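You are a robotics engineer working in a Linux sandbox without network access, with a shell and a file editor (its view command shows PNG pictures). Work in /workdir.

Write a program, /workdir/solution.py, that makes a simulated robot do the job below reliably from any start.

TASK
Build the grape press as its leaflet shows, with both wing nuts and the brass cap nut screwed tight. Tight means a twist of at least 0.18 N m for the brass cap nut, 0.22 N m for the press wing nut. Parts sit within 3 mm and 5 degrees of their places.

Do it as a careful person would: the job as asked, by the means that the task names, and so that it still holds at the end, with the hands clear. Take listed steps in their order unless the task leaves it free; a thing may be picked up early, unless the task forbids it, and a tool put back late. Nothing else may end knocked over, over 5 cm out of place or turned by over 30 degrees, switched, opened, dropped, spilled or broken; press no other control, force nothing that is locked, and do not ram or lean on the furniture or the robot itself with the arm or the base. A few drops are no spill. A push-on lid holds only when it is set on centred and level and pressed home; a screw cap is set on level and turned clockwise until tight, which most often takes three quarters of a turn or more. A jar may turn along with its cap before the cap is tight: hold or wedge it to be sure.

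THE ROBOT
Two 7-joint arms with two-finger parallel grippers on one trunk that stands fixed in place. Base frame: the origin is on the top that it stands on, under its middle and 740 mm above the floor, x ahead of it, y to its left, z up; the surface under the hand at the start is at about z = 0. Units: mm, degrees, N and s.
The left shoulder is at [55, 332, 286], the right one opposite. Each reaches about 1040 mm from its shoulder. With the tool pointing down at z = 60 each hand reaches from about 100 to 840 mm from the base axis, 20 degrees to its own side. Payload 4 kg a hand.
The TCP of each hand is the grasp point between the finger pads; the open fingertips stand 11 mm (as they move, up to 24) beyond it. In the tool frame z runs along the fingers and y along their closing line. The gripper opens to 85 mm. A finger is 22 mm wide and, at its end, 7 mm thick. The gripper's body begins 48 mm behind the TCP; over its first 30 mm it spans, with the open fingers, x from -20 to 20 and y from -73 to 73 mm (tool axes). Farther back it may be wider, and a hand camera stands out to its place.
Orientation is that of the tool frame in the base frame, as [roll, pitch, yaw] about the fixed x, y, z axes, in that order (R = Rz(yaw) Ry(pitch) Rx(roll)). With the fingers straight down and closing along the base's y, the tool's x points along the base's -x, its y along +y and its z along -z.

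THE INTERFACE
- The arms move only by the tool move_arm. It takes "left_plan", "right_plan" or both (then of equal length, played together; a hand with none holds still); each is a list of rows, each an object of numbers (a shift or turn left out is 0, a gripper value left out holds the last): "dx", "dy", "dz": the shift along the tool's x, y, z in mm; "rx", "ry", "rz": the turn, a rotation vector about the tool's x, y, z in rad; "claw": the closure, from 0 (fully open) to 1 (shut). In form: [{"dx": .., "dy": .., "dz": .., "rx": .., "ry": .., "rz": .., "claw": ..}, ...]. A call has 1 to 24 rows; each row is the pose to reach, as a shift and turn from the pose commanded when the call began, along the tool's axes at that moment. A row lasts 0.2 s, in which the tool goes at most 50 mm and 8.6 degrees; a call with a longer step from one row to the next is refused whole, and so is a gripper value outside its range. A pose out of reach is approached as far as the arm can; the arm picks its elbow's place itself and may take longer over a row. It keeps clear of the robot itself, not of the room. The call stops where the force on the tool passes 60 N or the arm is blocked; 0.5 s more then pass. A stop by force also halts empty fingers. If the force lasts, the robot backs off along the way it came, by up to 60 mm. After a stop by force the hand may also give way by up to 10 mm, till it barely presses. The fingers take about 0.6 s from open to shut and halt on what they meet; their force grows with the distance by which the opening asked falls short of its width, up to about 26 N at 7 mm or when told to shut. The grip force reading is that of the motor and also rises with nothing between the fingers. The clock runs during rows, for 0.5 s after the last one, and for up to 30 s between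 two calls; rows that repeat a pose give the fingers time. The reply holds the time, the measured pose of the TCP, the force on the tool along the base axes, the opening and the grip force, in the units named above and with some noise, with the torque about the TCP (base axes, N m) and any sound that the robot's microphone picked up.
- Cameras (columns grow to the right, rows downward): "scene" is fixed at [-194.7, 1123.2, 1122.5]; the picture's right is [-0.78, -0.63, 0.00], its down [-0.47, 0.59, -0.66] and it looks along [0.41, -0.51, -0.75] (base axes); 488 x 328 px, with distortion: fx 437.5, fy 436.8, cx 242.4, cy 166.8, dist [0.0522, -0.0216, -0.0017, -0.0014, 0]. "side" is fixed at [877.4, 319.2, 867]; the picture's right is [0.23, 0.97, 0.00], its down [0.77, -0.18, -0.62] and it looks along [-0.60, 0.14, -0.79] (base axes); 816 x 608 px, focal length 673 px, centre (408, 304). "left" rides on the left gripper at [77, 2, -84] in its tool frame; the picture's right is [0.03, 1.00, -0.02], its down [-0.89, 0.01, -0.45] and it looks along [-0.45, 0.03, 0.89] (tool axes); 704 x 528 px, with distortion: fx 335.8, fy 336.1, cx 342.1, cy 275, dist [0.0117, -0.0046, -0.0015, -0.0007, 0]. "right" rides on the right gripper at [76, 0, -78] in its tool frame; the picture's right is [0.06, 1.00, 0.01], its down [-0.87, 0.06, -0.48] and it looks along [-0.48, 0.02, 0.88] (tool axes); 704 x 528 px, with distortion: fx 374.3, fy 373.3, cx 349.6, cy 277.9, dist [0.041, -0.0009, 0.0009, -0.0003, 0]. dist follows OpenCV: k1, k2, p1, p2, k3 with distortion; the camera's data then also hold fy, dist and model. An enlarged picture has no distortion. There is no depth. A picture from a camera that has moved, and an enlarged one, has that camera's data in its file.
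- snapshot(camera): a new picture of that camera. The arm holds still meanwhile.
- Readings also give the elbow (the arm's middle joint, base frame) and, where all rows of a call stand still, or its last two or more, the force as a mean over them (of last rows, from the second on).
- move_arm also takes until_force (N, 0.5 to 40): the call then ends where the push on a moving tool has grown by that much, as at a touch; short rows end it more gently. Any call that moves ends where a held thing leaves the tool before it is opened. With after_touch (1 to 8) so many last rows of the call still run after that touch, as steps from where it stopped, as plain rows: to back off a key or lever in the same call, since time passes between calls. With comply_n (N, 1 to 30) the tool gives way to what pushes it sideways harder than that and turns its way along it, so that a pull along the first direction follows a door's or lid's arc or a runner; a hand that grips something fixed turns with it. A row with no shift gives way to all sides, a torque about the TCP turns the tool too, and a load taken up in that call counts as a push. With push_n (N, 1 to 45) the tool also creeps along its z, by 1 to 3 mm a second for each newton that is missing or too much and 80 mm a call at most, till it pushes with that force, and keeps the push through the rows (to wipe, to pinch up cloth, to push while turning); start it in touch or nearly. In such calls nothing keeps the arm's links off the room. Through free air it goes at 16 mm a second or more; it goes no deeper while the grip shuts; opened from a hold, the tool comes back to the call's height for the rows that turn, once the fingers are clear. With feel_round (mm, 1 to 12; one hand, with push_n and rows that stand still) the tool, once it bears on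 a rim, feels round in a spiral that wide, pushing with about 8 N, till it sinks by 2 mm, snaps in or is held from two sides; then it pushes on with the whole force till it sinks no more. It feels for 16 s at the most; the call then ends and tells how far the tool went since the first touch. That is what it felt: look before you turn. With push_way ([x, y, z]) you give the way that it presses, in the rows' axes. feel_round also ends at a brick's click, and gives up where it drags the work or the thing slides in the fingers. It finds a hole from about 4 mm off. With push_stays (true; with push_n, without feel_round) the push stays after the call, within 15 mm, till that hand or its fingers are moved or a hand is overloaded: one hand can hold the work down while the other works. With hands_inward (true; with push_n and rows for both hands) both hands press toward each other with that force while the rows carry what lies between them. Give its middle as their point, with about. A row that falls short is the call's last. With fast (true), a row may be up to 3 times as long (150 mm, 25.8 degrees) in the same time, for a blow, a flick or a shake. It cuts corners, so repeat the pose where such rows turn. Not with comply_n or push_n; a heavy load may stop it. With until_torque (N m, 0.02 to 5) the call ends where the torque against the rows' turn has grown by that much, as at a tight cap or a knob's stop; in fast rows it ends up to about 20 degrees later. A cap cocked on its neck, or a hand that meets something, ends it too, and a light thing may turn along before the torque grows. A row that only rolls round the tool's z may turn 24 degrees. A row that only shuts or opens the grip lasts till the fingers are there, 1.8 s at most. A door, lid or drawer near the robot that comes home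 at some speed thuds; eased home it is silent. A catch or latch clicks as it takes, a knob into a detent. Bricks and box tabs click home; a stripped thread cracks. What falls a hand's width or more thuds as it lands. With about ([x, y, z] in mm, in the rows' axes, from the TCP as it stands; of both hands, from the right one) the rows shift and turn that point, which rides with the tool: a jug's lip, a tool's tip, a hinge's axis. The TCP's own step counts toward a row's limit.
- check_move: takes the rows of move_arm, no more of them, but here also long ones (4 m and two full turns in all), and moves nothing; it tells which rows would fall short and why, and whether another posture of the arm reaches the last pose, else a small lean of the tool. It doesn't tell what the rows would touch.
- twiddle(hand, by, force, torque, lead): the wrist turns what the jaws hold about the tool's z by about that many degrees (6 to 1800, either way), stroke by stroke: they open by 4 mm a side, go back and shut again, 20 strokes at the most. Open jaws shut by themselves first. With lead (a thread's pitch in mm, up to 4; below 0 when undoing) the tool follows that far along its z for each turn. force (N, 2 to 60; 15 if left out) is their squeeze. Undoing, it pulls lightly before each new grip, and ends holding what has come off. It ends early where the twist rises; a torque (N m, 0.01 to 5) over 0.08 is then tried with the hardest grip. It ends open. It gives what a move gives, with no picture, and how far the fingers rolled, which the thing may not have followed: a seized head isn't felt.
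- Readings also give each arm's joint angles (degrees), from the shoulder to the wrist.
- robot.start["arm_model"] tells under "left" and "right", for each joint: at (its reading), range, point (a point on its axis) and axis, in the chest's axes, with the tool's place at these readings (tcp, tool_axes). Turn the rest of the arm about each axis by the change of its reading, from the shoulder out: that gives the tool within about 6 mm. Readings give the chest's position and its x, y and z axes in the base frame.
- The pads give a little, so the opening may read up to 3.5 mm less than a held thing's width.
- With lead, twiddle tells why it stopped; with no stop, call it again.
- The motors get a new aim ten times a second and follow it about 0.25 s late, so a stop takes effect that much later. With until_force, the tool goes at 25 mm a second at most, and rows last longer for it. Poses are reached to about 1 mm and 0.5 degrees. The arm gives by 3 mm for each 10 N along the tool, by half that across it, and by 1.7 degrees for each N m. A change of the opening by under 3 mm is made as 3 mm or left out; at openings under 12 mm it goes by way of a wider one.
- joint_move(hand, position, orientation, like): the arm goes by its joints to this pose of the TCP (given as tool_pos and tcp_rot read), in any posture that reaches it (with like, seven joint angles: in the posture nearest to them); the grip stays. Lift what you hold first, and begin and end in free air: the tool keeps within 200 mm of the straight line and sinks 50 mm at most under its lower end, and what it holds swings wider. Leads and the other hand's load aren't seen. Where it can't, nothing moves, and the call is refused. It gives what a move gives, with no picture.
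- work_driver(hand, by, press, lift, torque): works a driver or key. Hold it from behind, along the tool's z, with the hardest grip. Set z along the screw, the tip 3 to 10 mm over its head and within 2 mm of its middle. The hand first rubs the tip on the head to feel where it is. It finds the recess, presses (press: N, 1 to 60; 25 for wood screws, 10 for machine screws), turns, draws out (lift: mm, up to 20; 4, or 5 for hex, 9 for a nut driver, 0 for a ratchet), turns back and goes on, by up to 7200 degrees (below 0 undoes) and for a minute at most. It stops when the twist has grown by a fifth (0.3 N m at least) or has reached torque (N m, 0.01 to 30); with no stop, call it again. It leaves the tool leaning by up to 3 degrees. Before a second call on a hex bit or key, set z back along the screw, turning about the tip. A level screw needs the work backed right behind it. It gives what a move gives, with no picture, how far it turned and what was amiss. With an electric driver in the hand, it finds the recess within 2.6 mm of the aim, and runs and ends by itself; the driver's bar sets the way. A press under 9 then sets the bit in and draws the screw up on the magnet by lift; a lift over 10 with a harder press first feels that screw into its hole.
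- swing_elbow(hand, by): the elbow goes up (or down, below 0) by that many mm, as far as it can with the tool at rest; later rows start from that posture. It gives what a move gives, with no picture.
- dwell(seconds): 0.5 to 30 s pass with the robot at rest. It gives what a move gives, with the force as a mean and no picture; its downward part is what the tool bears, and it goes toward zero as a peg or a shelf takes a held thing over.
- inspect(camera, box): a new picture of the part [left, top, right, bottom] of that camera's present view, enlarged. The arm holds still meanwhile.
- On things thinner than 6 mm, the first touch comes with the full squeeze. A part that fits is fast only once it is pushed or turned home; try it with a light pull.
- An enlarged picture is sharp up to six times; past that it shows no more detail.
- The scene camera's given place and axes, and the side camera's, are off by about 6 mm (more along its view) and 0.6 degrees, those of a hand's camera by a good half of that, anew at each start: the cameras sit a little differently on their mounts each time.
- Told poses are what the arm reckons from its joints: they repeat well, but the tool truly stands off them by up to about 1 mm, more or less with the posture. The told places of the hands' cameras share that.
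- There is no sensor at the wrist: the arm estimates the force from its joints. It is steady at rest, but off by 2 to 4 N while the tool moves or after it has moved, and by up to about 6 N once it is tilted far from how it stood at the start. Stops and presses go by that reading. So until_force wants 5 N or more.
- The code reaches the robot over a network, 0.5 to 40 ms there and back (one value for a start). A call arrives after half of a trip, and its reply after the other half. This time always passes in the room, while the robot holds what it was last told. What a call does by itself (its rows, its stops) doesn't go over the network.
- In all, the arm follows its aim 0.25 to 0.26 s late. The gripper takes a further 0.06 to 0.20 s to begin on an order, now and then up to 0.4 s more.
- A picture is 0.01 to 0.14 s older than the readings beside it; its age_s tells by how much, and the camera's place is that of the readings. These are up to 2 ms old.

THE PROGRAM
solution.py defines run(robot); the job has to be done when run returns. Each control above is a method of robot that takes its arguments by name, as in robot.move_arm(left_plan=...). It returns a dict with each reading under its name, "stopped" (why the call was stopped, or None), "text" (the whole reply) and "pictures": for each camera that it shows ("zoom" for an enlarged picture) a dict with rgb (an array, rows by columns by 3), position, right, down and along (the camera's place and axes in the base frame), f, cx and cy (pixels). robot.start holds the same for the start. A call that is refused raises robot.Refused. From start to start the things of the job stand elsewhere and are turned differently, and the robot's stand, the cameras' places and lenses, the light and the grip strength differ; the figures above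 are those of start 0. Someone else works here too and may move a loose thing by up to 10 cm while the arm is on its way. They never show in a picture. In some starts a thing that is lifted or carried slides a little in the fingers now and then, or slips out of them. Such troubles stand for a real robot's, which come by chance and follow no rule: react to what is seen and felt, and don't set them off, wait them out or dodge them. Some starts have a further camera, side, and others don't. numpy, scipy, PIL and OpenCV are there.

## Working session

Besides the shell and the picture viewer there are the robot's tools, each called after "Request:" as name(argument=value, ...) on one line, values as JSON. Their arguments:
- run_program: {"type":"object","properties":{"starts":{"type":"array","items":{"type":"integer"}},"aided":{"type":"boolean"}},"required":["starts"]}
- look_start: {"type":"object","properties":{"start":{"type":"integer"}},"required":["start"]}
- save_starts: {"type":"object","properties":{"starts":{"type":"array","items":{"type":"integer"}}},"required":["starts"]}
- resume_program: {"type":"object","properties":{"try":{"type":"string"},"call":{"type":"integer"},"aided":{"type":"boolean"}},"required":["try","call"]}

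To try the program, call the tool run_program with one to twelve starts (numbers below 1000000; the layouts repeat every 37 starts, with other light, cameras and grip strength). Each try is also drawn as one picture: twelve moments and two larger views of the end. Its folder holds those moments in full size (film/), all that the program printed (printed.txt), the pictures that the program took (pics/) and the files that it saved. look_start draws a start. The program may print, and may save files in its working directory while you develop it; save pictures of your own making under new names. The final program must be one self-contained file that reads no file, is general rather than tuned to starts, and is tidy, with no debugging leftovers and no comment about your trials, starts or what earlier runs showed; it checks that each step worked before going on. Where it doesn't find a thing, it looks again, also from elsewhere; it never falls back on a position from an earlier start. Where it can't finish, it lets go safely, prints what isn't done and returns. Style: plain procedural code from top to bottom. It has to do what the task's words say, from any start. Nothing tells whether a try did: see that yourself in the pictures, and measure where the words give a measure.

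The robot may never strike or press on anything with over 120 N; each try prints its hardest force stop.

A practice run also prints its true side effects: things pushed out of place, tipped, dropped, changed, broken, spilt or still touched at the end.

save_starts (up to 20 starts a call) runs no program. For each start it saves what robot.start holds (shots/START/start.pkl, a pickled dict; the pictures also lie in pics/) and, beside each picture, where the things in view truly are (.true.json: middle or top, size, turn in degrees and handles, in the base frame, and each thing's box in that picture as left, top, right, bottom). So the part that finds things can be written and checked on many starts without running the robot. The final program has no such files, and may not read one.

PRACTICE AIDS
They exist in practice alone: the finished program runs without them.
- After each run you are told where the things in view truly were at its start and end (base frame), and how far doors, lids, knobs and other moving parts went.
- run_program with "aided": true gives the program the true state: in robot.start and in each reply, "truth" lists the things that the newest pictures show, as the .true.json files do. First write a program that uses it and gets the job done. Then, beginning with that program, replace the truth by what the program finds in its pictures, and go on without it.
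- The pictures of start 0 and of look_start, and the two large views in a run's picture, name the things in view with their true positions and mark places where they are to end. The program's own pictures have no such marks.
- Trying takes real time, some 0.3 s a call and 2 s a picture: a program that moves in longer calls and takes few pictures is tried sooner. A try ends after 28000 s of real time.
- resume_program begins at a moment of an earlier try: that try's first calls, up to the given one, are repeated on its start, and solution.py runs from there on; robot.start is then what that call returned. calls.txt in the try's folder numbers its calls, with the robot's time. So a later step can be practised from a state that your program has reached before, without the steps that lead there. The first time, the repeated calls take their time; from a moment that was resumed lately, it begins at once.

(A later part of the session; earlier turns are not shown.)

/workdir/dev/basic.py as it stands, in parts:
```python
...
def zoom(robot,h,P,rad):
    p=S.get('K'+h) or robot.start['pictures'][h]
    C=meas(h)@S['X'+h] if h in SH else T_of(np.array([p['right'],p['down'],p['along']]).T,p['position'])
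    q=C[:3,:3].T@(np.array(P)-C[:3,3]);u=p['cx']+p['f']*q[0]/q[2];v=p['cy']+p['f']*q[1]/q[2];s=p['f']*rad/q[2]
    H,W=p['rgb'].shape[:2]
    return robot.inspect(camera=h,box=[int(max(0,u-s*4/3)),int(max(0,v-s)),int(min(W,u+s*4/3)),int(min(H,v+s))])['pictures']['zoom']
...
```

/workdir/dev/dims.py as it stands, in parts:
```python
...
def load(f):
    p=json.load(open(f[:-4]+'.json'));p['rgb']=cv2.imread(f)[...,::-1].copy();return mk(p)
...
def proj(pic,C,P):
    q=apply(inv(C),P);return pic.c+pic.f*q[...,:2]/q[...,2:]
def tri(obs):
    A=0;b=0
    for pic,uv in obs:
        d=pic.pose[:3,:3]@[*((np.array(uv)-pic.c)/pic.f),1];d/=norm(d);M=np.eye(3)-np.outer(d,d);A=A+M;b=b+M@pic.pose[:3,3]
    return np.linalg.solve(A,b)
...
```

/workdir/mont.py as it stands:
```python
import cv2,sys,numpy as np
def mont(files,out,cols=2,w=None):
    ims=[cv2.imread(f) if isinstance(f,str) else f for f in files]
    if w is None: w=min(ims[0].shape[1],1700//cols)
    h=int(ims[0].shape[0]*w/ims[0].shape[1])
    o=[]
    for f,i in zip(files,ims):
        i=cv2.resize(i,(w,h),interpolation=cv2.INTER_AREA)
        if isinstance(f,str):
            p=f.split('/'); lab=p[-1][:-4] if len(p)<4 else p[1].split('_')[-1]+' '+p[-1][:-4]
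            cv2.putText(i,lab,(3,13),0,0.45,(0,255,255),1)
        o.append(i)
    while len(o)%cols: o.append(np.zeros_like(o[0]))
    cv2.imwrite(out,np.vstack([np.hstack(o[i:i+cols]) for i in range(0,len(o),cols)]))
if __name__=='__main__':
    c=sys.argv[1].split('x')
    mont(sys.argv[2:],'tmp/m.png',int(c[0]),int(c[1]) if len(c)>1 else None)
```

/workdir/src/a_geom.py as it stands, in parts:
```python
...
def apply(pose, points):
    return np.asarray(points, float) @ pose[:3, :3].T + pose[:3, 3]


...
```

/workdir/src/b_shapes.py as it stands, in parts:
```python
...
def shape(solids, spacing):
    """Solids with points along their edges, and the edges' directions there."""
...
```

Request:
run_program(starts=[0,1,2,3,4,5,6,7,8,9,17,26])

```text
start 0: the program ran to its end; ended at 43 s after 34 calls; force stops 0; side effects: none; picture: runs/009_start0/film.png
truly, at the start (base frame, mm): grape press base middle [265.0, 442.0, 90.0], turned -70.0 degrees; strainer disc middle [235.0, 197.0, 11.0], turned -69.0 degrees; oak stave middle [512.0, 784.0, 55.0], turned -38.0 degrees; oak stave middle [489.0, 754.0, 55.0], turned -38.0 degrees; oak stave middle [465.0, 723.0, 55.0], turned 143.0 degrees; oak stave middle [441.0, 692.0, 55.0], turned -38.0 degrees; oak stave middle [417.0, 662.0, 55.0], turned 140.0 degrees; oak stave middle [464.0, 822.0, 55.0], turned -38.0 degrees; oak stave middle [440.0, 791.0, 55.0], turned -38.0 degrees; oak stave middle [416.0, 761.0, 55.0], turned -41.0 degrees; oak stave middle [393.0, 730.0, 55.0], turned -38.0 degrees; oak stave middle [369.0, 699.0, 55.0], turned -38.0 degrees; basket hoop middle [396.0, 248.0, 15.0], turned 88.0 degrees; press crossbar middle [225.0, 633.0, 46.0], turned 21.0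 degrees; spindle handle middle [406.0, 498.0, 6.0], turned 167.0 degrees; thick washer middle [151.0, 398.0, 3.0], turned -87.0 degrees
truly, at the end (base frame, mm): grape press base middle [265.0, 442.0, 90.0], turned -70.0 degrees; strainer disc middle [235.0, 197.0, 11.0], turned -69.0 degrees; oak stave middle [512.0, 784.0, 55.0], turned -38.0 degrees; oak stave middle [489.0, 754.0, 55.0], turned -38.0 degrees; oak stave middle [465.0, 723.0, 55.0], turned 143.0 degrees; oak stave middle [441.0, 692.0, 55.0], turned -38.0 degrees; oak stave middle [417.0, 662.0, 55.0], turned 140.0 degrees; oak stave middle [464.0, 822.0, 55.0], turned -38.0 degrees; oak stave middle [440.0, 791.0, 55.0], turned -38.0 degrees; oak stave middle [416.0, 761.0, 55.0], turned -41.0 degrees; oak stave middle [393.0, 730.0, 55.0], turned -38.0 degrees; oak stave middle [369.0, 699.0, 55.0], turned -38.0 degrees; basket hoop middle [396.0, 248.0, 15.0], turned 88.0 degrees; press crossbar middle [225.0, 633.0, 46.0], turned 21.0 degrees; spindle handle middle [406.0, 498.0, 6.0], turned 167.0 degrees; thick washer middle [151.0, 398.0, 3.0], turned -87.0 degrees

start 1: the program ran to its end; ended at 49 s after 35 calls; force stops 0; side effects: none; picture: runs/009_start1/film.png
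truly, at the start (base frame, mm): grape press base middle [365.0, 41.0, 88.0], turned -122.0 degrees; strainer disc middle [104.0, 116.0, 7.0], turned -154.0 degrees; oak stave middle [660.0, 360.0, 53.0], turned -62.0 degrees; oak stave middle [625.0, 342.0, 53.0], turned -62.0 degrees; oak stave middle [590.0, 324.0, 53.0], turned 117.0 degrees; oak stave middle [555.0, 305.0, 53.0], turned -62.0 degrees; oak stave middle [520.0, 287.0, 53.0], turned -62.0 degrees; oak stave middle [632.0, 416.0, 53.0], turned -62.0 degrees; oak stave middle [596.0, 397.0, 53.0], turned 118.0 degrees; oak stave middle [561.0, 379.0, 53.0], turned -62.0 degrees; oak stave middle [526.0, 361.0, 53.0], turned -64.0 degrees; oak stave middle [491.0, 342.0, 53.0], turned -62.0 degrees; basket hoop middle [499.0, -228.0, 12.0], turned 96.0 degrees; press crossbar middle [301.0, 303.0, 44.0], turned -10.0 degrees; spindle handle middle [547.0, 94.0, 3.0], turned 103.0 degrees; thick washer middle [356.0, -105.0, 0.0], turned 32.0 degrees
truly, at the end (base frame, mm): grape press base middle [365.0, 41.0, 88.0], turned -122.0 degrees; strainer disc middle [104.0, 116.0, 7.0], turned -154.0 degrees; oak stave middle [660.0, 360.0, 53.0], turned -62.0 degrees; oak stave middle [625.0, 342.0, 53.0], turned -62.0 degrees; oak stave middle [590.0, 324.0, 53.0], turned 117.0 degrees; oak stave middle [555.0, 305.0, 53.0], turned -62.0 degrees; oak stave middle [520.0, 287.0, 53.0], turned -62.0 degrees; oak stave middle [632.0, 416.0, 53.0], turned -62.0 degrees; oak stave middle [596.0, 397.0, 53.0], turned 118.0 degrees; oak stave middle [561.0, 379.0, 53.0], turned -62.0 degrees; oak stave middle [526.0, 361.0, 53.0], turned -64.0 degrees; oak stave middle [491.0, 342.0, 53.0], turned -62.0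 degrees; basket hoop middle [499.0, -228.0, 12.0], turned 96.0 degrees; press crossbar middle [301.0, 303.0, 44.0], turned -10.0 degrees; spindle handle middle [547.0, 94.0, 3.0], turned 103.0 degrees; thick washer middle [356.0, -105.0, 0.0], turned 32.0 degrees

start 2: the program ran to its end; ended at 49 s after 35 calls; force stops 0; side effects: none; picture: runs/009_start2/film.png
truly, at the start (base frame, mm): grape press base middle [308.0, 28.0, 83.0], turned -97.0 degrees; strainer disc middle [186.0, -194.0, 4.0], turned -62.0 degrees; oak stave middle [197.0, 194.0, 49.0], turned 133.0 degrees; oak stave middle [225.0, 221.0, 49.0], turned 133.0 degrees; oak stave middle [254.0, 247.0, 49.0], turned 134.0 degrees; oak stave middle [282.0, 274.0, 49.0], turned 133.0 degrees; oak stave middle [310.0, 300.0, 49.0], turned 133.0 degrees; oak stave middle [238.0, 149.0, 49.0], turned 133.0 degrees; oak stave middle [267.0, 176.0, 49.0], turned -50.0 degrees; oak stave middle [295.0, 202.0, 49.0], turned 133.0 degrees; oak stave middle [324.0, 229.0, 49.0], turned 130.0 degrees; oak stave middle [352.0, 255.0, 49.0], turned 133.0 degrees; basket hoop middle [489.0, -187.0, 8.0], turned -92.0 degrees; press crossbar middle [525.0, 270.0, 40.0], turned -36.0 degrees; spindle handle middle [494.0, -11.0, 0.0], turned -124.0 degrees; thick washer middle [313.0, -259.0, -3.0], turned 123.0 degrees
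truly, at the end (base frame, mm): grape press base middle [308.0, 28.0, 83.0], turned -97.0 degrees; strainer disc middle [186.0, -194.0, 4.0], turned -62.0 degrees; oak stave middle [197.0, 194.0, 49.0], turned 133.0 degrees; oak stave middle [225.0, 221.0, 49.0], turned 133.0 degrees; oak stave middle [254.0, 247.0, 49.0], turned 134.0 degrees; oak stave middle [282.0, 274.0, 49.0], turned 133.0 degrees; oak stave middle [310.0, 300.0, 49.0], turned 133.0 degrees; oak stave middle [238.0, 149.0, 49.0], turned 133.0 degrees; oak stave middle [267.0, 176.0, 49.0], turned -50.0 degrees; oak stave middle [295.0, 202.0, 49.0], turned 133.0 degrees; oak stave middle [324.0, 229.0, 49.0], turned 130.0 degrees; oak stave middle [352.0, 255.0, 49.0], turned 133.0 degrees; basket hoop middle [489.0, -187.0, 8.0], turned -92.0 degrees; press crossbar middle [525.0, 270.0, 40.0], turned -36.0 degrees; spindle handle middle [494.0, -11.0, 0.0], turned -124.0 degrees; thick washer middle [313.0, -259.0, -3.0], turned 123.0 degrees

start 3: the program ran to its end; ended at 48 s after 35 calls; force stops 0; side effects: none; picture: runs/009_start3/film.png
truly, at the start (base frame, mm): grape press base middle [296.0, -35.0, 90.0], turned -96.0 degrees; strainer disc middle [530.0, -290.0, 10.0], turned -76.0 degrees; oak stave middle [447.0, 252.0, 55.0], turned -52.0 degrees; oak stave middle [479.0, 275.0, 55.0], turned -57.0 degrees; oak stave middle [511.0, 298.0, 55.0], turned 126.0 degrees; oak stave middle [558.0, 329.0, 55.0], turned 126.0 degrees; oak stave middle [575.0, 344.0, 55.0], turned 126.0 degrees; oak stave middle [483.0, 201.0, 55.0], turned 126.0 degrees; oak stave middle [515.0, 225.0, 55.0], turned 126.0 degrees; oak stave middle [547.0, 248.0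, 55.0], turned 126.0 degrees; oak stave middle [579.0, 271.0, 55.0], turned 126.0 degrees; oak stave middle [611.0, 294.0, 55.0], turned 126.0 degrees; basket hoop middle [61.0, -156.0, 14.0], turned 180.0 degrees; press crossbar middle [241.0, 192.0, 46.0], turned -149.0 degrees; spindle handle middle [411.0, -166.0, 6.0], turned -142.0 degrees; thick washer middle [256.0, -437.0, 3.0], turned -169.0 degrees
truly, at the end (base frame, mm): grape press base middle [296.0, -35.0, 90.0], turned -96.0 degrees; strainer disc middle [530.0, -290.0, 10.0], turned -76.0 degrees; oak stave middle [447.0, 252.0, 55.0], turned -52.0 degrees; oak stave middle [479.0, 275.0, 55.0], turned -57.0 degrees; oak stave middle [511.0, 298.0, 55.0], turned 126.0 degrees; oak stave middle [558.0, 329.0, 55.0], turned 126.0 degrees; oak stave middle [575.0, 344.0, 55.0], turned 126.0 degrees; oak stave middle [483.0, 201.0, 55.0], turned 126.0 degrees; oak stave middle [515.0, 225.0, 55.0], turned 126.0 degrees; oak stave middle [547.0, 248.0, 55.0], turned 126.0 degrees; oak stave middle [579.0, 271.0, 55.0], turned 126.0 degrees; oak stave middle [611.0, 294.0, 55.0], turned 126.0 degrees; basket hoop middle [61.0, -156.0, 14.0], turned 180.0 degrees; press crossbar middle [241.0, 192.0, 46.0], turned -149.0 degrees; spindle handle middle [411.0, -166.0, 6.0], turned -142.0 degrees; thick washer middle [256.0, -437.0, 3.0], turned -169.0 degrees

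start 4: the program ran to its end; ended at 49 s after 35 calls; force stops 0; side effects: none; picture: runs/009_start4/film.png
truly, at the start (base frame, mm): grape press base middle [345.0, 48.0, 102.0], turned -72.0 degrees; strainer disc middle [287.0, -111.0, 13.0], turned 69.0 degrees; oak stave middle [264.0, 299.0, 63.0], turned 98.0 degrees; oak stave middle [308.0, 305.0, 63.0], turned 98.0 degrees; oak stave middle [351.0, 311.0, 63.0], turned 98.0 degrees; oak stave middle [395.0, 318.0, 63.0], turned 98.0 degrees; oak stave middle [419.0, 308.0, 63.0], turned 97.0 degrees; oak stave middle [274.0, 231.0, 63.0], turned -83.0 degrees; oak stave middle [317.0, 237.0, 63.0], turned 98.0 degrees; oak stave middle [361.0, 243.0, 63.0], turned 98.0 degrees; oak stave middle [404.0, 249.0, 63.0], turned 97.0 degrees; oak stave middle [448.0, 255.0, 63.0], turned 98.0 degrees; basket hoop middle [490.0, -150.0, 17.0], turned -68.0 degrees; press crossbar middle [596.0, 298.0, 53.0], turned 94.0 degrees; spindle handle middle [509.0, 0.0, 7.0], turned 125.0 degrees; thick washer middle [257.0, -233.0, 4.0], turned -111.0 degrees
truly, at the end (base frame, mm): grape press base middle [345.0, 48.0, 102.0], turned -72.0 degrees; strainer disc middle [287.0, -111.0, 13.0], turned 69.0 degrees; oak stave middle [264.0, 299.0, 63.0], turned 98.0 degrees; oak stave middle [308.0, 305.0, 63.0], turned 98.0 degrees; oak stave middle [351.0, 311.0, 63.0], turned 98.0 degrees; oak stave middle [395.0, 318.0, 63.0], turned 98.0 degrees; oak stave middle [419.0, 308.0, 63.0], turned 97.0 degrees; oak stave middle [274.0, 231.0, 63.0], turned -83.0 degrees; oak stave middle [317.0, 237.0, 63.0], turned 98.0 degrees; oak stave middle [361.0, 243.0, 63.0], turned 98.0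 degrees; oak stave middle [404.0, 249.0, 63.0], turned 97.0 degrees; oak stave middle [448.0, 255.0, 63.0], turned 98.0 degrees; basket hoop middle [490.0, -150.0, 17.0], turned -68.0 degrees; press crossbar middle [596.0, 298.0, 53.0], turned 94.0 degrees; spindle handle middle [509.0, 0.0, 7.0], turned 125.0 degrees; thick washer middle [257.0, -233.0, 4.0], turned -111.0 degrees

start 5: the program ran to its end; ended at 49 s after 35 calls; force stops 0; side effects: none; picture: runs/009_start5/film.png
truly, at the start (base frame, mm): grape press base middle [447.0, -102.0, 94.0], turned -125.0 degrees; strainer disc middle [656.0, -200.0, 9.0], turned -160.0 degrees; oak stave middle [332.0, 158.0, 57.0], turned -78.0 degrees; oak stave middle [291.0, 150.0, 57.0], turned 105.0 degrees; oak stave middle [250.0, 142.0, 57.0], turned -77.0 degrees; oak stave middle [210.0, 133.0, 57.0], turned -78.0 degrees; oak stave middle [169.0, 125.0, 57.0], turned -78.0 degrees; oak stave middle [318.0, 222.0, 57.0], turned -78.0 degrees; oak stave middle [278.0, 214.0, 57.0], turned -78.0 degrees; oak stave middle [237.0, 205.0, 57.0], turned -78.0 degrees; oak stave middle [196.0, 197.0, 57.0], turned -78.0 degrees; oak stave middle [156.0, 189.0, 57.0], turned -78.0 degrees; basket hoop middle [663.0, 102.0, 14.0], turned 3.0 degrees; press crossbar middle [196.0, -136.0, 47.0], turned -72.0 degrees; spindle handle middle [446.0, 142.0, 4.0], turned -150.0 degrees; thick washer middle [635.0, -16.0, 1.0], turned -108.0 degrees
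truly, at the end (base frame, mm): grape press base middle [447.0, -102.0, 94.0], turned -125.0 degrees; strainer disc middle [656.0, -200.0, 9.0], turned -160.0 degrees; oak stave middle [332.0, 158.0, 57.0], turned -78.0 degrees; oak stave middle [291.0, 150.0, 57.0], turned 105.0 degrees; oak stave middle [250.0, 142.0, 57.0], turned -77.0 degrees; oak stave middle [210.0, 133.0, 57.0], turned -78.0 degrees; oak stave middle [169.0, 125.0, 57.0], turned -78.0 degrees; oak stave middle [318.0, 222.0, 57.0], turned -78.0 degrees; oak stave middle [278.0, 214.0, 57.0], turned -78.0 degrees; oak stave middle [237.0, 205.0, 57.0], turned -78.0 degrees; oak stave middle [196.0, 197.0, 57.0], turned -78.0 degrees; oak stave middle [156.0, 189.0, 57.0], turned -78.0 degrees; basket hoop middle [663.0, 102.0, 14.0], turned 3.0 degrees; press crossbar middle [196.0, -136.0, 47.0], turned -72.0 degrees; spindle handle middle [446.0, 142.0, 4.0], turned -150.0 degrees; thick washer middle [635.0, -16.0, 1.0], turned -108.0 degrees

start 6: the program ran to its end; ended at 49 s after 35 calls; force stops 0; side effects: none; picture: runs/009_start6/film.png
truly, at the start (base frame, mm): grape press base middle [341.0, -25.0, 91.0], turned -86.0 degrees; strainer disc middle [123.0, -178.0, 8.0], turned -148.0 degrees; oak stave middle [169.0, 184.0, 55.0], turned 121.0 degrees; oak stave middle [204.0, 205.0, 55.0], turned -61.0 degrees; oak stave middle [238.0, 226.0, 55.0], turned 121.0 degrees; oak stave middle [273.0, 247.0, 55.0], turned 121.0 degrees; oak stave middle [308.0, 268.0, 55.0], turned 121.0 degrees; oak stave middle [202.0, 129.0, 55.0], turned 121.0 degrees; oak stave middle [237.0, 150.0, 55.0], turned 121.0 degrees; oak stave middle [272.0, 172.0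, 55.0], turned 121.0 degrees; oak stave middle [306.0, 193.0, 55.0], turned 121.0 degrees; oak stave middle [341.0, 214.0, 55.0], turned 119.0 degrees; basket hoop middle [560.0, -212.0, 13.0], turned -69.0 degrees; press crossbar middle [476.0, 238.0, 45.0], turned -63.0 degrees; spindle handle middle [509.0, 36.0, 3.0], turned 1.0 degrees; thick washer middle [262.0, -314.0, 1.0], turned -6.0 degrees
truly, at the end (base frame, mm): grape press base middle [341.0, -25.0, 91.0], turned -86.0 degrees; strainer disc middle [123.0, -178.0, 8.0], turned -148.0 degrees; oak stave middle [169.0, 184.0, 55.0], turned 121.0 degrees; oak stave middle [204.0, 205.0, 55.0], turned -61.0 degrees; oak stave middle [238.0, 226.0, 55.0], turned 121.0 degrees; oak stave middle [273.0, 247.0, 55.0], turned 121.0 degrees; oak stave middle [308.0, 268.0, 55.0], turned 121.0 degrees; oak stave middle [202.0, 129.0, 55.0], turned 121.0 degrees; oak stave middle [237.0, 150.0, 55.0], turned 121.0 degrees; oak stave middle [272.0, 172.0, 55.0], turned 121.0 degrees; oak stave middle [306.0, 193.0, 55.0], turned 121.0 degrees; oak stave middle [341.0, 214.0, 55.0], turned 119.0 degrees; basket hoop middle [560.0, -212.0, 13.0], turned -69.0 degrees; press crossbar middle [476.0, 238.0, 45.0], turned -63.0 degrees; spindle handle middle [509.0, 36.0, 3.0], turned 1.0 degrees; thick washer middle [262.0, -314.0, 1.0], turned -6.0 degrees

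start 7: the program ran to its end; ended at 51 s after 35 calls; force stops 0; side effects: none; picture: runs/009_start7/film.png
truly, at the start (base frame, mm): grape press base middle [311.0, -71.0, 87.0], turned -65.0 degrees; strainer disc middle [133.0, -209.0, 4.0], turned 4.0 degrees; oak stave middle [38.0, 182.0, 51.0], turned 99.0 degrees; oak stave middle [78.0, 188.0, 51.0], turned 99.0 degrees; oak stave middle [119.0, 194.0, 51.0], turned 99.0 degrees; oak stave middle [159.0, 201.0, 51.0], turned 99.0 degrees; oak stave middle [200.0, 207.0, 51.0], turned 98.0 degrees; oak stave middle [48.0, 118.0, 51.0], turned 99.0 degrees; oak stave middle [88.0, 124.0, 51.0], turned 99.0 degrees; oak stave middle [129.0, 131.0, 51.0], turned 102.0 degrees; oak stave middle [169.0, 137.0, 51.0], turned 99.0 degrees; oak stave middle [210.0, 144.0, 51.0], turned 99.0 degrees; basket hoop middle [565.0, -144.0, 8.0], turned -155.0 degrees; press crossbar middle [293.0, 212.0, 41.0], turned -54.0 degrees; spindle handle middle [454.0, 11.0, -1.0], turned 135.0 degrees; thick washer middle [357.0, -227.0, -4.0], turned 95.0 degrees
truly, at the end (base frame, mm): grape press base middle [311.0, -71.0, 87.0], turned -65.0 degrees; strainer disc middle [133.0, -209.0, 4.0], turned 4.0 degrees; oak stave middle [38.0, 182.0, 51.0], turned 99.0 degrees; oak stave middle [78.0, 188.0, 51.0], turned 99.0 degrees; oak stave middle [119.0, 194.0, 51.0], turned 99.0 degrees; oak stave middle [159.0, 201.0, 51.0], turned 99.0 degrees; oak stave middle [200.0, 207.0, 51.0], turned 98.0 degrees; oak stave middle [48.0, 118.0, 51.0], turned 99.0 degrees; oak stave middle [88.0, 124.0, 51.0], turned 99.0 degrees; oak stave middle [129.0, 131.0, 51.0], turned 102.0 degrees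; oak stave middle [169.0, 137.0, 51.0], turned 99.0 degrees; oak stave middle [210.0, 144.0, 51.0], turned 99.0 degrees; basket hoop middle [565.0, -144.0, 8.0], turned -155.0 degrees; press crossbar middle [293.0, 212.0, 41.0], turned -54.0 degrees; spindle handle middle [454.0, 11.0, -1.0], turned 135.0 degrees; thick washer middle [357.0, -227.0, -4.0], turned 95.0 degrees

start 8: the program ran to its end; ended at 51 s after 35 calls; force stops 0; side effects: none; picture: runs/009_start8/film.png
truly, at the start (base frame, mm): grape press base middle [294.0, 58.0, 83.0], turned -91.0 degrees; strainer disc middle [204.0, -141.0, 3.0], turned -171.0 degrees; oak stave middle [486.0, 350.0, 48.0], turned 57.0 degrees; oak stave middle [519.0, 329.0, 48.0], turned 57.0 degrees; oak stave middle [552.0, 307.0, 48.0], turned 55.0 degrees; oak stave middle [585.0, 286.0, 48.0], turned -125.0 degrees; oak stave middle [618.0, 265.0, 48.0], turned 57.0 degrees; oak stave middle [453.0, 298.0, 48.0], turned 57.0 degrees; oak stave middle [486.0, 277.0, 48.0], turned 57.0 degrees; oak stave middle [519.0, 256.0, 48.0], turned 57.0 degrees; oak stave middle [552.0, 234.0, 48.0], turned 57.0 degrees; oak stave middle [585.0, 213.0, 48.0], turned 57.0 degrees; basket hoop middle [397.0, -202.0, 7.0], turned -64.0 degrees; press crossbar middle [291.0, 301.0, 39.0], turned 164.0 degrees; spindle handle middle [473.0, -20.0, -1.0], turned -66.0 degrees; thick washer middle [137.0, -19.0, -4.0], turned -4.0 degrees
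truly, at the end (base frame, mm): grape press base middle [294.0, 58.0, 83.0], turned -91.0 degrees; strainer disc middle [204.0, -141.0, 3.0], turned -171.0 degrees; oak stave middle [486.0, 350.0, 48.0], turned 57.0 degrees; oak stave middle [519.0, 329.0, 48.0], turned 57.0 degrees; oak stave middle [552.0, 307.0, 48.0], turned 55.0 degrees; oak stave middle [585.0, 286.0, 48.0], turned -125.0 degrees; oak stave middle [618.0, 265.0, 48.0], turned 57.0 degrees; oak stave middle [453.0, 298.0, 48.0], turned 57.0 degrees; oak stave middle [486.0, 277.0, 48.0], turned 57.0 degrees; oak stave middle [519.0, 256.0, 48.0], turned 57.0 degrees; oak stave middle [552.0, 234.0, 48.0], turned 57.0 degrees; oak stave middle [585.0, 213.0, 48.0], turned 57.0 degrees; basket hoop middle [397.0, -202.0, 7.0], turned -64.0 degrees; press crossbar middle [291.0, 301.0, 39.0], turned 164.0 degrees; spindle handle middle [473.0, -20.0, -1.0], turned -66.0 degrees; thick washer middle [137.0, -19.0, -4.0], turned -4.0 degrees

start 9: the program ran to its end; ended at 43 s after 34 calls; force stops 0; side effects: none; picture: runs/009_start9/film.png
truly, at the start (base frame, mm): grape press base middle [162.0, 560.0, 94.0], turned -90.0 degrees; strainer disc middle [-18.0, 439.0, 10.0], turned 155.0 degrees; oak stave middle [-10.0, 800.0, 57.0], turned -84.0 degrees; oak stave middle [31.0, 802.0, 57.0], turned 93.0 degrees; oak stave middle [90.0, 805.0, 57.0], turned 92.0 degrees; oak stave middle [114.0, 806.0, 57.0], turned 93.0 degrees; oak stave middle [155.0, 808.0, 57.0], turned 93.0 degrees; oak stave middle [-7.0, 735.0, 57.0], turned -85.0 degrees; oak stave middle [34.0, 737.0, 57.0], turned 93.0 degrees; oak stave middle [75.0, 739.0, 57.0], turned 93.0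 degrees; oak stave middle [117.0, 741.0, 57.0], turned 93.0 degrees; oak stave middle [158.0, 743.0, 57.0], turned 93.0 degrees; basket hoop middle [373.0, 376.0, 14.0], turned -66.0 degrees; press crossbar middle [293.0, 793.0, 48.0], turned -66.0 degrees; spindle handle middle [348.0, 627.0, 5.0], turned -178.0 degrees; thick washer middle [160.0, 340.0, 2.0], turned -106.0 degrees
truly, at the end (base frame, mm): grape press base middle [162.0, 560.0, 94.0], turned -90.0 degrees; strainer disc middle [-18.0, 439.0, 10.0], turned 155.0 degrees; oak stave middle [-10.0, 800.0, 57.0], turned -84.0 degrees; oak stave middle [31.0, 802.0, 57.0], turned 93.0 degrees; oak stave middle [90.0, 805.0, 57.0], turned 92.0 degrees; oak stave middle [114.0, 806.0, 57.0], turned 93.0 degrees; oak stave middle [155.0, 808.0, 57.0], turned 93.0 degrees; oak stave middle [-7.0, 735.0, 57.0], turned -85.0 degrees; oak stave middle [34.0, 737.0, 57.0], turned 93.0 degrees; oak stave middle [75.0, 739.0, 57.0], turned 93.0 degrees; oak stave middle [117.0, 741.0, 57.0], turned 93.0 degrees; oak stave middle [158.0, 743.0, 57.0], turned 93.0 degrees; basket hoop middle [373.0, 376.0, 14.0], turned -66.0 degrees; press crossbar middle [293.0, 793.0, 48.0], turned -66.0 degrees; spindle handle middle [348.0, 627.0, 5.0], turned -178.0 degrees; thick washer middle [160.0, 340.0, 2.0], turned -106.0 degrees

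start 17: the program ran to its end; ended at 49 s after 35 calls; force stops 0; side effects: none; picture: runs/009_start17/film.png
truly, at the start (base frame, mm): grape press base middle [294.0, -93.0, 84.0], turned -90.0 degrees; strainer disc middle [-2.0, -141.0, 2.0], turned 116.0 degrees; oak stave middle [525.0, 197.0, 48.0], turned -52.0 degrees; oak stave middle [494.0, 172.0, 48.0], turned -52.0 degrees; oak stave middle [462.0, 147.0, 48.0], turned -52.0 degrees; oak stave middle [431.0, 122.0, 48.0], turned -52.0 degrees; oak stave middle [399.0, 97.0, 48.0], turned 131.0 degrees; oak stave middle [486.0, 247.0, 48.0], turned -55.0 degrees; oak stave middle [455.0, 222.0, 48.0], turned -52.0 degrees; oak stave middle [423.0, 197.0, 48.0], turned -52.0 degrees; oak stave middle [391.0, 172.0, 48.0], turned -52.0 degrees; oak stave middle [360.0, 147.0, 48.0], turned -52.0 degrees; basket hoop middle [396.0, -340.0, 6.0], turned 177.0 degrees; press crossbar middle [154.0, 172.0, 39.0], turned -149.0 degrees; spindle handle middle [485.0, -137.0, -3.0], turned 104.0 degrees; thick washer middle [212.0, -334.0, -6.0], turned -157.0 degrees
truly, at the end (base frame, mm): grape press base middle [294.0, -93.0, 84.0], turned -90.0 degrees; strainer disc middle [-2.0, -141.0, 2.0], turned 116.0 degrees; oak stave middle [525.0, 197.0, 48.0], turned -52.0 degrees; oak stave middle [494.0, 172.0, 48.0], turned -52.0 degrees; oak stave middle [462.0, 147.0, 48.0], turned -52.0 degrees; oak stave middle [431.0, 122.0, 48.0], turned -52.0 degrees; oak stave middle [399.0, 97.0, 48.0], turned 131.0 degrees; oak stave middle [486.0, 247.0, 48.0], turned -55.0 degrees; oak stave middle [455.0, 222.0, 48.0], turned -52.0 degrees; oak stave middle [423.0, 197.0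, 48.0], turned -52.0 degrees; oak stave middle [391.0, 172.0, 48.0], turned -52.0 degrees; oak stave middle [360.0, 147.0, 48.0], turned -52.0 degrees; basket hoop middle [396.0, -340.0, 6.0], turned 177.0 degrees; press crossbar middle [154.0, 172.0, 39.0], turned -149.0 degrees; spindle handle middle [485.0, -137.0, -3.0], turned 104.0 degrees; thick washer middle [212.0, -334.0, -6.0], turned -157.0 degrees

start 26: the program ran to its end; ended at 45 s after 34 calls; force stops 0; side effects: none; picture: runs/009_start26/film.png
truly, at the start (base frame, mm): grape press base middle [184.0, 550.0, 88.0], turned -4.0 degrees; strainer disc middle [-15.0, 514.0, 7.0], turned 114.0 degrees; oak stave middle [-12.0, 756.0, 53.0], turned 122.0 degrees; oak stave middle [22.0, 778.0, 53.0], turned 122.0 degrees; oak stave middle [55.0, 799.0, 53.0], turned 122.0 degrees; oak stave middle [89.0, 820.0, 53.0], turned 122.0 degrees; oak stave middle [123.0, 841.0, 53.0], turned 122.0 degrees; oak stave middle [22.0, 704.0, 53.0], turned 122.0 degrees; oak stave middle [55.0, 725.0, 53.0], turned 122.0 degrees; oak stave middle [89.0, 746.0, 53.0], turned 122.0 degrees; oak stave middle [122.0, 767.0, 53.0], turned 122.0 degrees; oak stave middle [156.0, 789.0, 53.0], turned 125.0 degrees; basket hoop middle [418.0, 380.0, 12.0], turned 3.0 degrees; press crossbar middle [439.0, 867.0, 44.0], turned 149.0 degrees; spindle handle middle [416.0, 514.0, 3.0], turned 65.0 degrees; thick washer middle [270.0, 384.0, 0.0], turned -27.0 degrees
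truly, at the end (base frame, mm): grape press base middle [184.0, 550.0, 88.0], turned -4.0 degrees; strainer disc middle [-15.0, 514.0, 7.0], turned 114.0 degrees; oak stave middle [-12.0, 756.0, 53.0], turned 122.0 degrees; oak stave middle [22.0, 778.0, 53.0], turned 122.0 degrees; oak stave middle [55.0, 799.0, 53.0], turned 122.0 degrees; oak stave middle [89.0, 820.0, 53.0], turned 122.0 degrees; oak stave middle [123.0, 841.0, 53.0], turned 122.0 degrees; oak stave middle [22.0, 704.0, 53.0], turned 122.0 degrees; oak stave middle [55.0, 725.0, 53.0], turned 122.0 degrees; oak stave middle [89.0, 746.0, 53.0], turned 122.0 degrees; oak stave middle [122.0, 767.0, 53.0], turned 122.0 degrees; oak stave middle [156.0, 789.0, 53.0], turned 125.0 degrees; basket hoop middle [418.0, 380.0, 12.0], turned 3.0 degrees; press crossbar middle [439.0, 867.0, 44.0], turned 149.0 degrees; spindle handle middle [416.0, 514.0, 3.0], turned 65.0 degrees; thick washer middle [270.0, 384.0, 0.0], turned -27.0 degrees
```

```bash
cd /workdir && head -12 runs/009_start3/printed.txt | cut -c1-200; grep -h False runs/009_*/printed.txt | cut -c1-400; grep -h wall runs/009_*/printed.txt; ls runs/009_start3/pics | head -8; python3 mont.py 5x380 runs/009_start3/pics/*zoom.png
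```

```text
right -65 True [-0.4 -0.1 -0.2] [60.8, 23.8, -7.4, 59.5, 3.1, 96.9, -92.3] [60. -0. 97. 90.] 
right -32 True [ 1.3 -0.6  0.1] [34.2, 23.7, 4.9, 59.2, -2.4, 97.3, -87.8] [60. -0. 97. 90.] 
right 1 True [-1.8  1.9  1.6] [9.1, 23.4, 17.4, 60.2, -6.7, 97.4, -84.9] [60. -0. 97. 90.] 
right 34 True [-0.8 -0.5 -0.1] [-18.0, 24.3, 29.5, 60.5, -12.3, 97.9, -80.5] [60. -0. 97. 90.] 
left -65 True [ 0.3  0.3 -0.6] [45.1, 27.5, -37.9, 58.9, 16.9, 98.4, -102.3] [ 60.  -0.  97. -90.] 
left -32 True [1.  0.6 0.1] [16.5, 26.0, -27.9, 58.7, 11.6, 97.8, -98.2] [ 60.  -0.  97. -90.] 
left 1 True [-0.2 -1.4  1.6] [-9.6, 24.4, -16.0, 59.0, 7.1, 97.3, -95.2] [ 60.  -0.  97. -90.] 
left 34 True [-1.   1.   0.2] [-36.8, 23.8, -4.1, 59.2, 1.4, 97.2, -90.9] [ 60.  -0.  97. -90.] 
left 67 True [ 0.2 -1.   0.5] [-62.5, 23.2, 8.0, 60.1, -3.1, 96.8, -87.4] [ 60.  -0.  97. -90.] 
left 100 True [-1.2 -0.1 -0.1] [-88.7, 23.8, 20.9, 60.1, -8.6, 97.5, -83.4] [ 60.  -0.  97. -90.] 
wall 54.16272211074829 sim 48.0
                                                                                                                                                                                                        
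wall 47.617414712905884 sim 43.2
wall 54.76713728904724 sim 48.6
wall 52.28159809112549 sim 48.8
wall 50.7856879234314 sim 49.1
wall 53.462379693984985 sim 45.2
wall 54.16272211074829 sim 48.0
wall 49.83785557746887 sim 48.7
wall 49.826194763183594 sim 48.8
wall 56.18073058128357 sim 48.8
wall 51.64514708518982 sim 50.5
wall 61.79382300376892 sim 51.3
wall 47.136351108551025 sim 43.5
000_left.json
000_left.png
000_right.json
000_right.png
000_scene.json
000_scene.png
000_side.json
000_side.png
```

View /workdir/tmp/m.png

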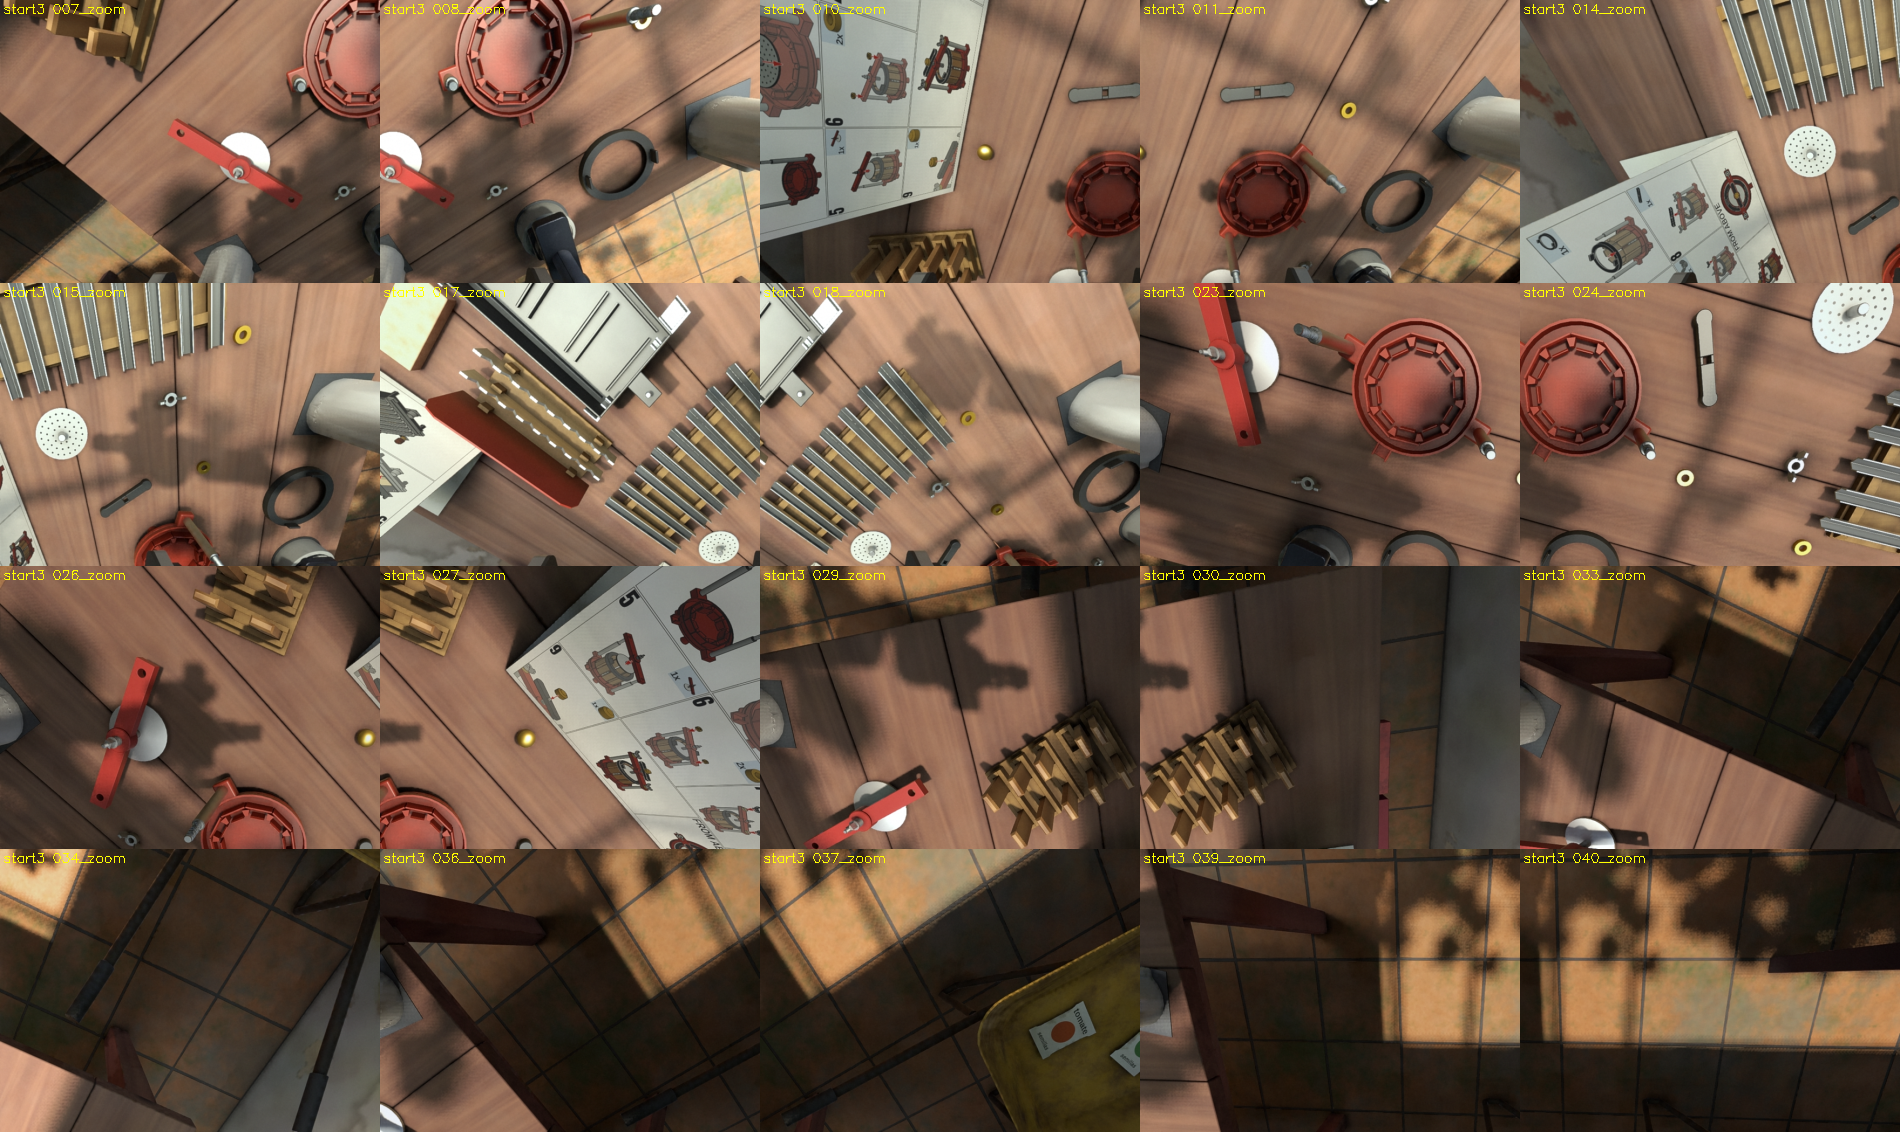

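```bash
cd /workdir && cat > dev/t5.py <<'E'
exec(open('dev/dims.py').read())
a=load('shots/9/pics/000_scene.png');b=load('shots/9/pics/000_side.png')
ka=a.rgb.shape[1]/640;kb=b.rgb.shape[1]/640
print(a.rgb.shape,b.rgb.shape,a.pose[:3,3],b.pose[:3,3])
kay=a.rgb.shape[0]/430;kby=b.rgb.shape[0]/430
for u,v in (((181,85),(208,138)),((355,37),(336,103)),((389,164),(359,181)),((238,230),(246,231))):
    print(tri([(a,np.array(u)*[ka,kay]),(b,np.array(v)*[kb,kby])]).round())
for S in range(37):
    p=json.load(open(f'shots/{S}/pics/000_scene.json'));P=np.array(p['position']);d=np.array(p['along']);c=P-d*P[2]/d[2]
    pts={}
    for f in glob.glob(f'shots/{S}/pics/*.true.json'):
        t=json.load(open(f));t=t if isinstance(t,list) else t.get('things',t)
        for o in t: pts[(o['name'],tuple(o['centre']))]=o['centre'][:2]
    B=[v for k,v in pts.items() if 'base' in k[0]][0];A=np.array(list(pts.values()))
    print(S,P.round(),c[:2].round(),'base',(B-c[:2]).round(),(A.min(0)-c[:2]).round(),(A.max(0)-c[:2]).round())
E
python3 dev/t5.py
```

```text
(328, 488, 3) (608, 816, 3) [-490.4  843.1  793.1] [-992.6 1159.8 1251.4]
[641. 696. 247.]
[460. 367. 375.]
[155. 456. 293.]
[ 684.  598. -231.]
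0 [-195. 1123. 1122.] [421. 356.] base [-156.   86.] [-270. -159.] [ 91. 466.]
1 [-307.  636. 1106.] [431.  85.] base [-66. -44.] [-327. -313.] [229. 331.]
2 [1062. -230.  713.] [307. 109.] base [  1. -81.] [-121. -368.] [218. 191.]
3 [-426.  302.  840.] [ 400. -141.] base [-104.  106.] [-339. -296.] [211. 485.]
4 [ 133. -725.  667.] [437.  32.] base [-92.  16.] [-180. -265.] [159. 286.]
5 [ 935. -598.  616.] [387.  65.] base [  60. -167.] [-231. -265.] [276. 157.]
6 [-182.  331.  856.] [ 433. -109.] base [-92.  84.] [-310. -205.] [127. 377.]
7 [-361.  231.  768.] [ 383. -100.] base [-72.  29.] [-345. -127.] [182. 312.]
8 [ 867. -496.  661.] [316.  60.] base [-22.  -2.] [-179. -262.] [302. 290.]
9 [-490.  843.  793.] [360. 486.] base [-198.   74.] [-378. -146.] [ 13. 322.]
10 [-59. 443. 900.] [ 349. -156.] base [-75.  43.] [-275. -199.] [156. 370.]
11 [ -44. -121.  832.] [463. 328.] base [-71.  -2.] [-273. -274.] [223. 328.]
12 [725. 728. 901.] [454. 312.] base [-51.   2.] [-336. -241.] [247. 312.]
13 [ -95. 1495.  863.] [555. 320.] base [-173.  122.] [-335. -222.] [ 97. 383.]
14 [ 141. 1273.  872.] [363. -58.] base [  5. 185.] [-224.  -35.] [316. 522.]
15 [876. -88. 873.] [312. 359.] base [24. 11.] [-167. -332.] [296. 224.]
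16 [ 848. -811.  918.] [280.  80.] base [100. -72.] [-156. -357.] [283. 345.]
17 [ 157. -826.  632.] [310. -65.] base [-16. -28.] [-312. -275.] [215. 312.]
18 [321. 710. 754.] [202.   1.] base [ 29. -61.] [-102. -315.] [263. 342.]
19 [ 907. -313.  748.] [313. 142.] base [-22. -58.] [-215. -395.] [333. 286.]
20 [243. 776. 693.] [408.  -1.] base [-61. 118.] [-336. -135.] [123. 398.]
21 [ 153. -828.  600.] [349.  60.] base [-128. -113.] [-169. -452.] [219. 182.]
22 [ 988. -119.  750.] [243.  77.] base [ 41. -88.] [ -90. -330.] [370. 257.]
23 [ 755. -513.  902.] [370.  72.] base [ -1. -76.] [-268. -374.] [253. 226.]
24 [ 180. -752.  618.] [442.  88.] base [-155.  -68.] [-331. -342.] [171. 224.]
25 [936. 603. 686.] [356.  71.] base [ 12. -72.] [-174. -323.] [250. 230.]
26 [-252. 1248.  693.] [425. 415.] base [-241.  135.] [-440.  -35.] [ 14. 452.]
27 [-198.  413.  851.] [ 371. -135.] base [-65.  91.] [-274. -232.] [122. 326.]
28 [-144. -258.  833.] [377. 298.] base [-45. -46.] [-160. -404.] [198. 215.]
29 [836. -25. 863.] [341. 370.] base [-62. -30.] [-231. -346.] [284. 225.]
30 [ 511.  947. 1045.] [263. -24.] base [30. 96.] [-103. -177.] [249. 341.]
31 [774. 201. 872.] [253. -80.] base [-13.  18.] [ -57. -247.] [316. 361.]
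32 [209. 762. 683.] [463. -63.] base [-135.  112.] [-278. -178.] [ 72. 348.]
33 [-204.  241.  870.] [399. -19.] base [-202.   -3.] [-327. -306.] [105. 340.]
34 [1050.  166.  800.] [306. -31.] base [20. 32.] [-203. -219.] [274. 304.]
35 [990.  12. 724.] [176.   9.] base [180.  30.] [ -65. -243.] [397. 310.]
36 [258. 764. 909.] [418.  78.] base [-150.   15.] [-237. -241.] [225. 287.]
```

```bash
cd /workdir && cat > dev/t5.py <<'E'
exec(open('dev/dims.py').read())
a=load('shots/0/pics/000_scene.png');b=load('shots/0/pics/000_side.png')
print(a.rgb.shape,b.rgb.shape,a.pose[:3,3],b.pose[:3,3])
k=lambda a:[a.rgb.shape[1]/640,a.rgb.shape[0]/430]
for u,v in (((163,140),(501,335)),((235,245),(407,322))):
    print(tri([(a,np.array(u)*k(a)),(b,np.array(v)*k(b))]).round())
ims=[]
for S in (0,1,2,3,4,5,6,7,8,9,17,26):
    X,Y=np.meshgrid(np.arange(1000,-150,-2.5),np.arange(1100,-800,-4.0*.625),indexing='ij');P=np.stack([X,Y,0*X-4],-1)
    best=np.full(X.shape,1e9);out=np.zeros(X.shape+(3,),'u1')
    for f in sorted(glob.glob(f'runs/009_start{S}/pics/*zoom.png')):
        p=load(f);uv=proj(p,p.pose,P).astype('f4');ok=(uv>0).all(-1)&(uv<[703,480]).all(-1)&(apply(inv(p.pose),P)[...,2]>0)
        d=np.where(ok,norm(P-p.pose[:3,3],axis=-1),1e9);m=d<best;best[m]=d[m];out[m]=cv2.remap(p.rgb,uv,None,cv2.INTER_LINEAR)[m][:,::-1]
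    cv2.putText(out,str(S),(5,25),0,.8,(0,255,255),2);ims.append(out)
mont(ims,'tmp/m.png',3,640)
E
python3 dev/t5.py
```

```text
(328, 488, 3) (608, 816, 3) [-194.7 1123.2 1122.5] [877.4 319.2 867. ]
[675. 585. 285.]
[518. 560.  13.]
```

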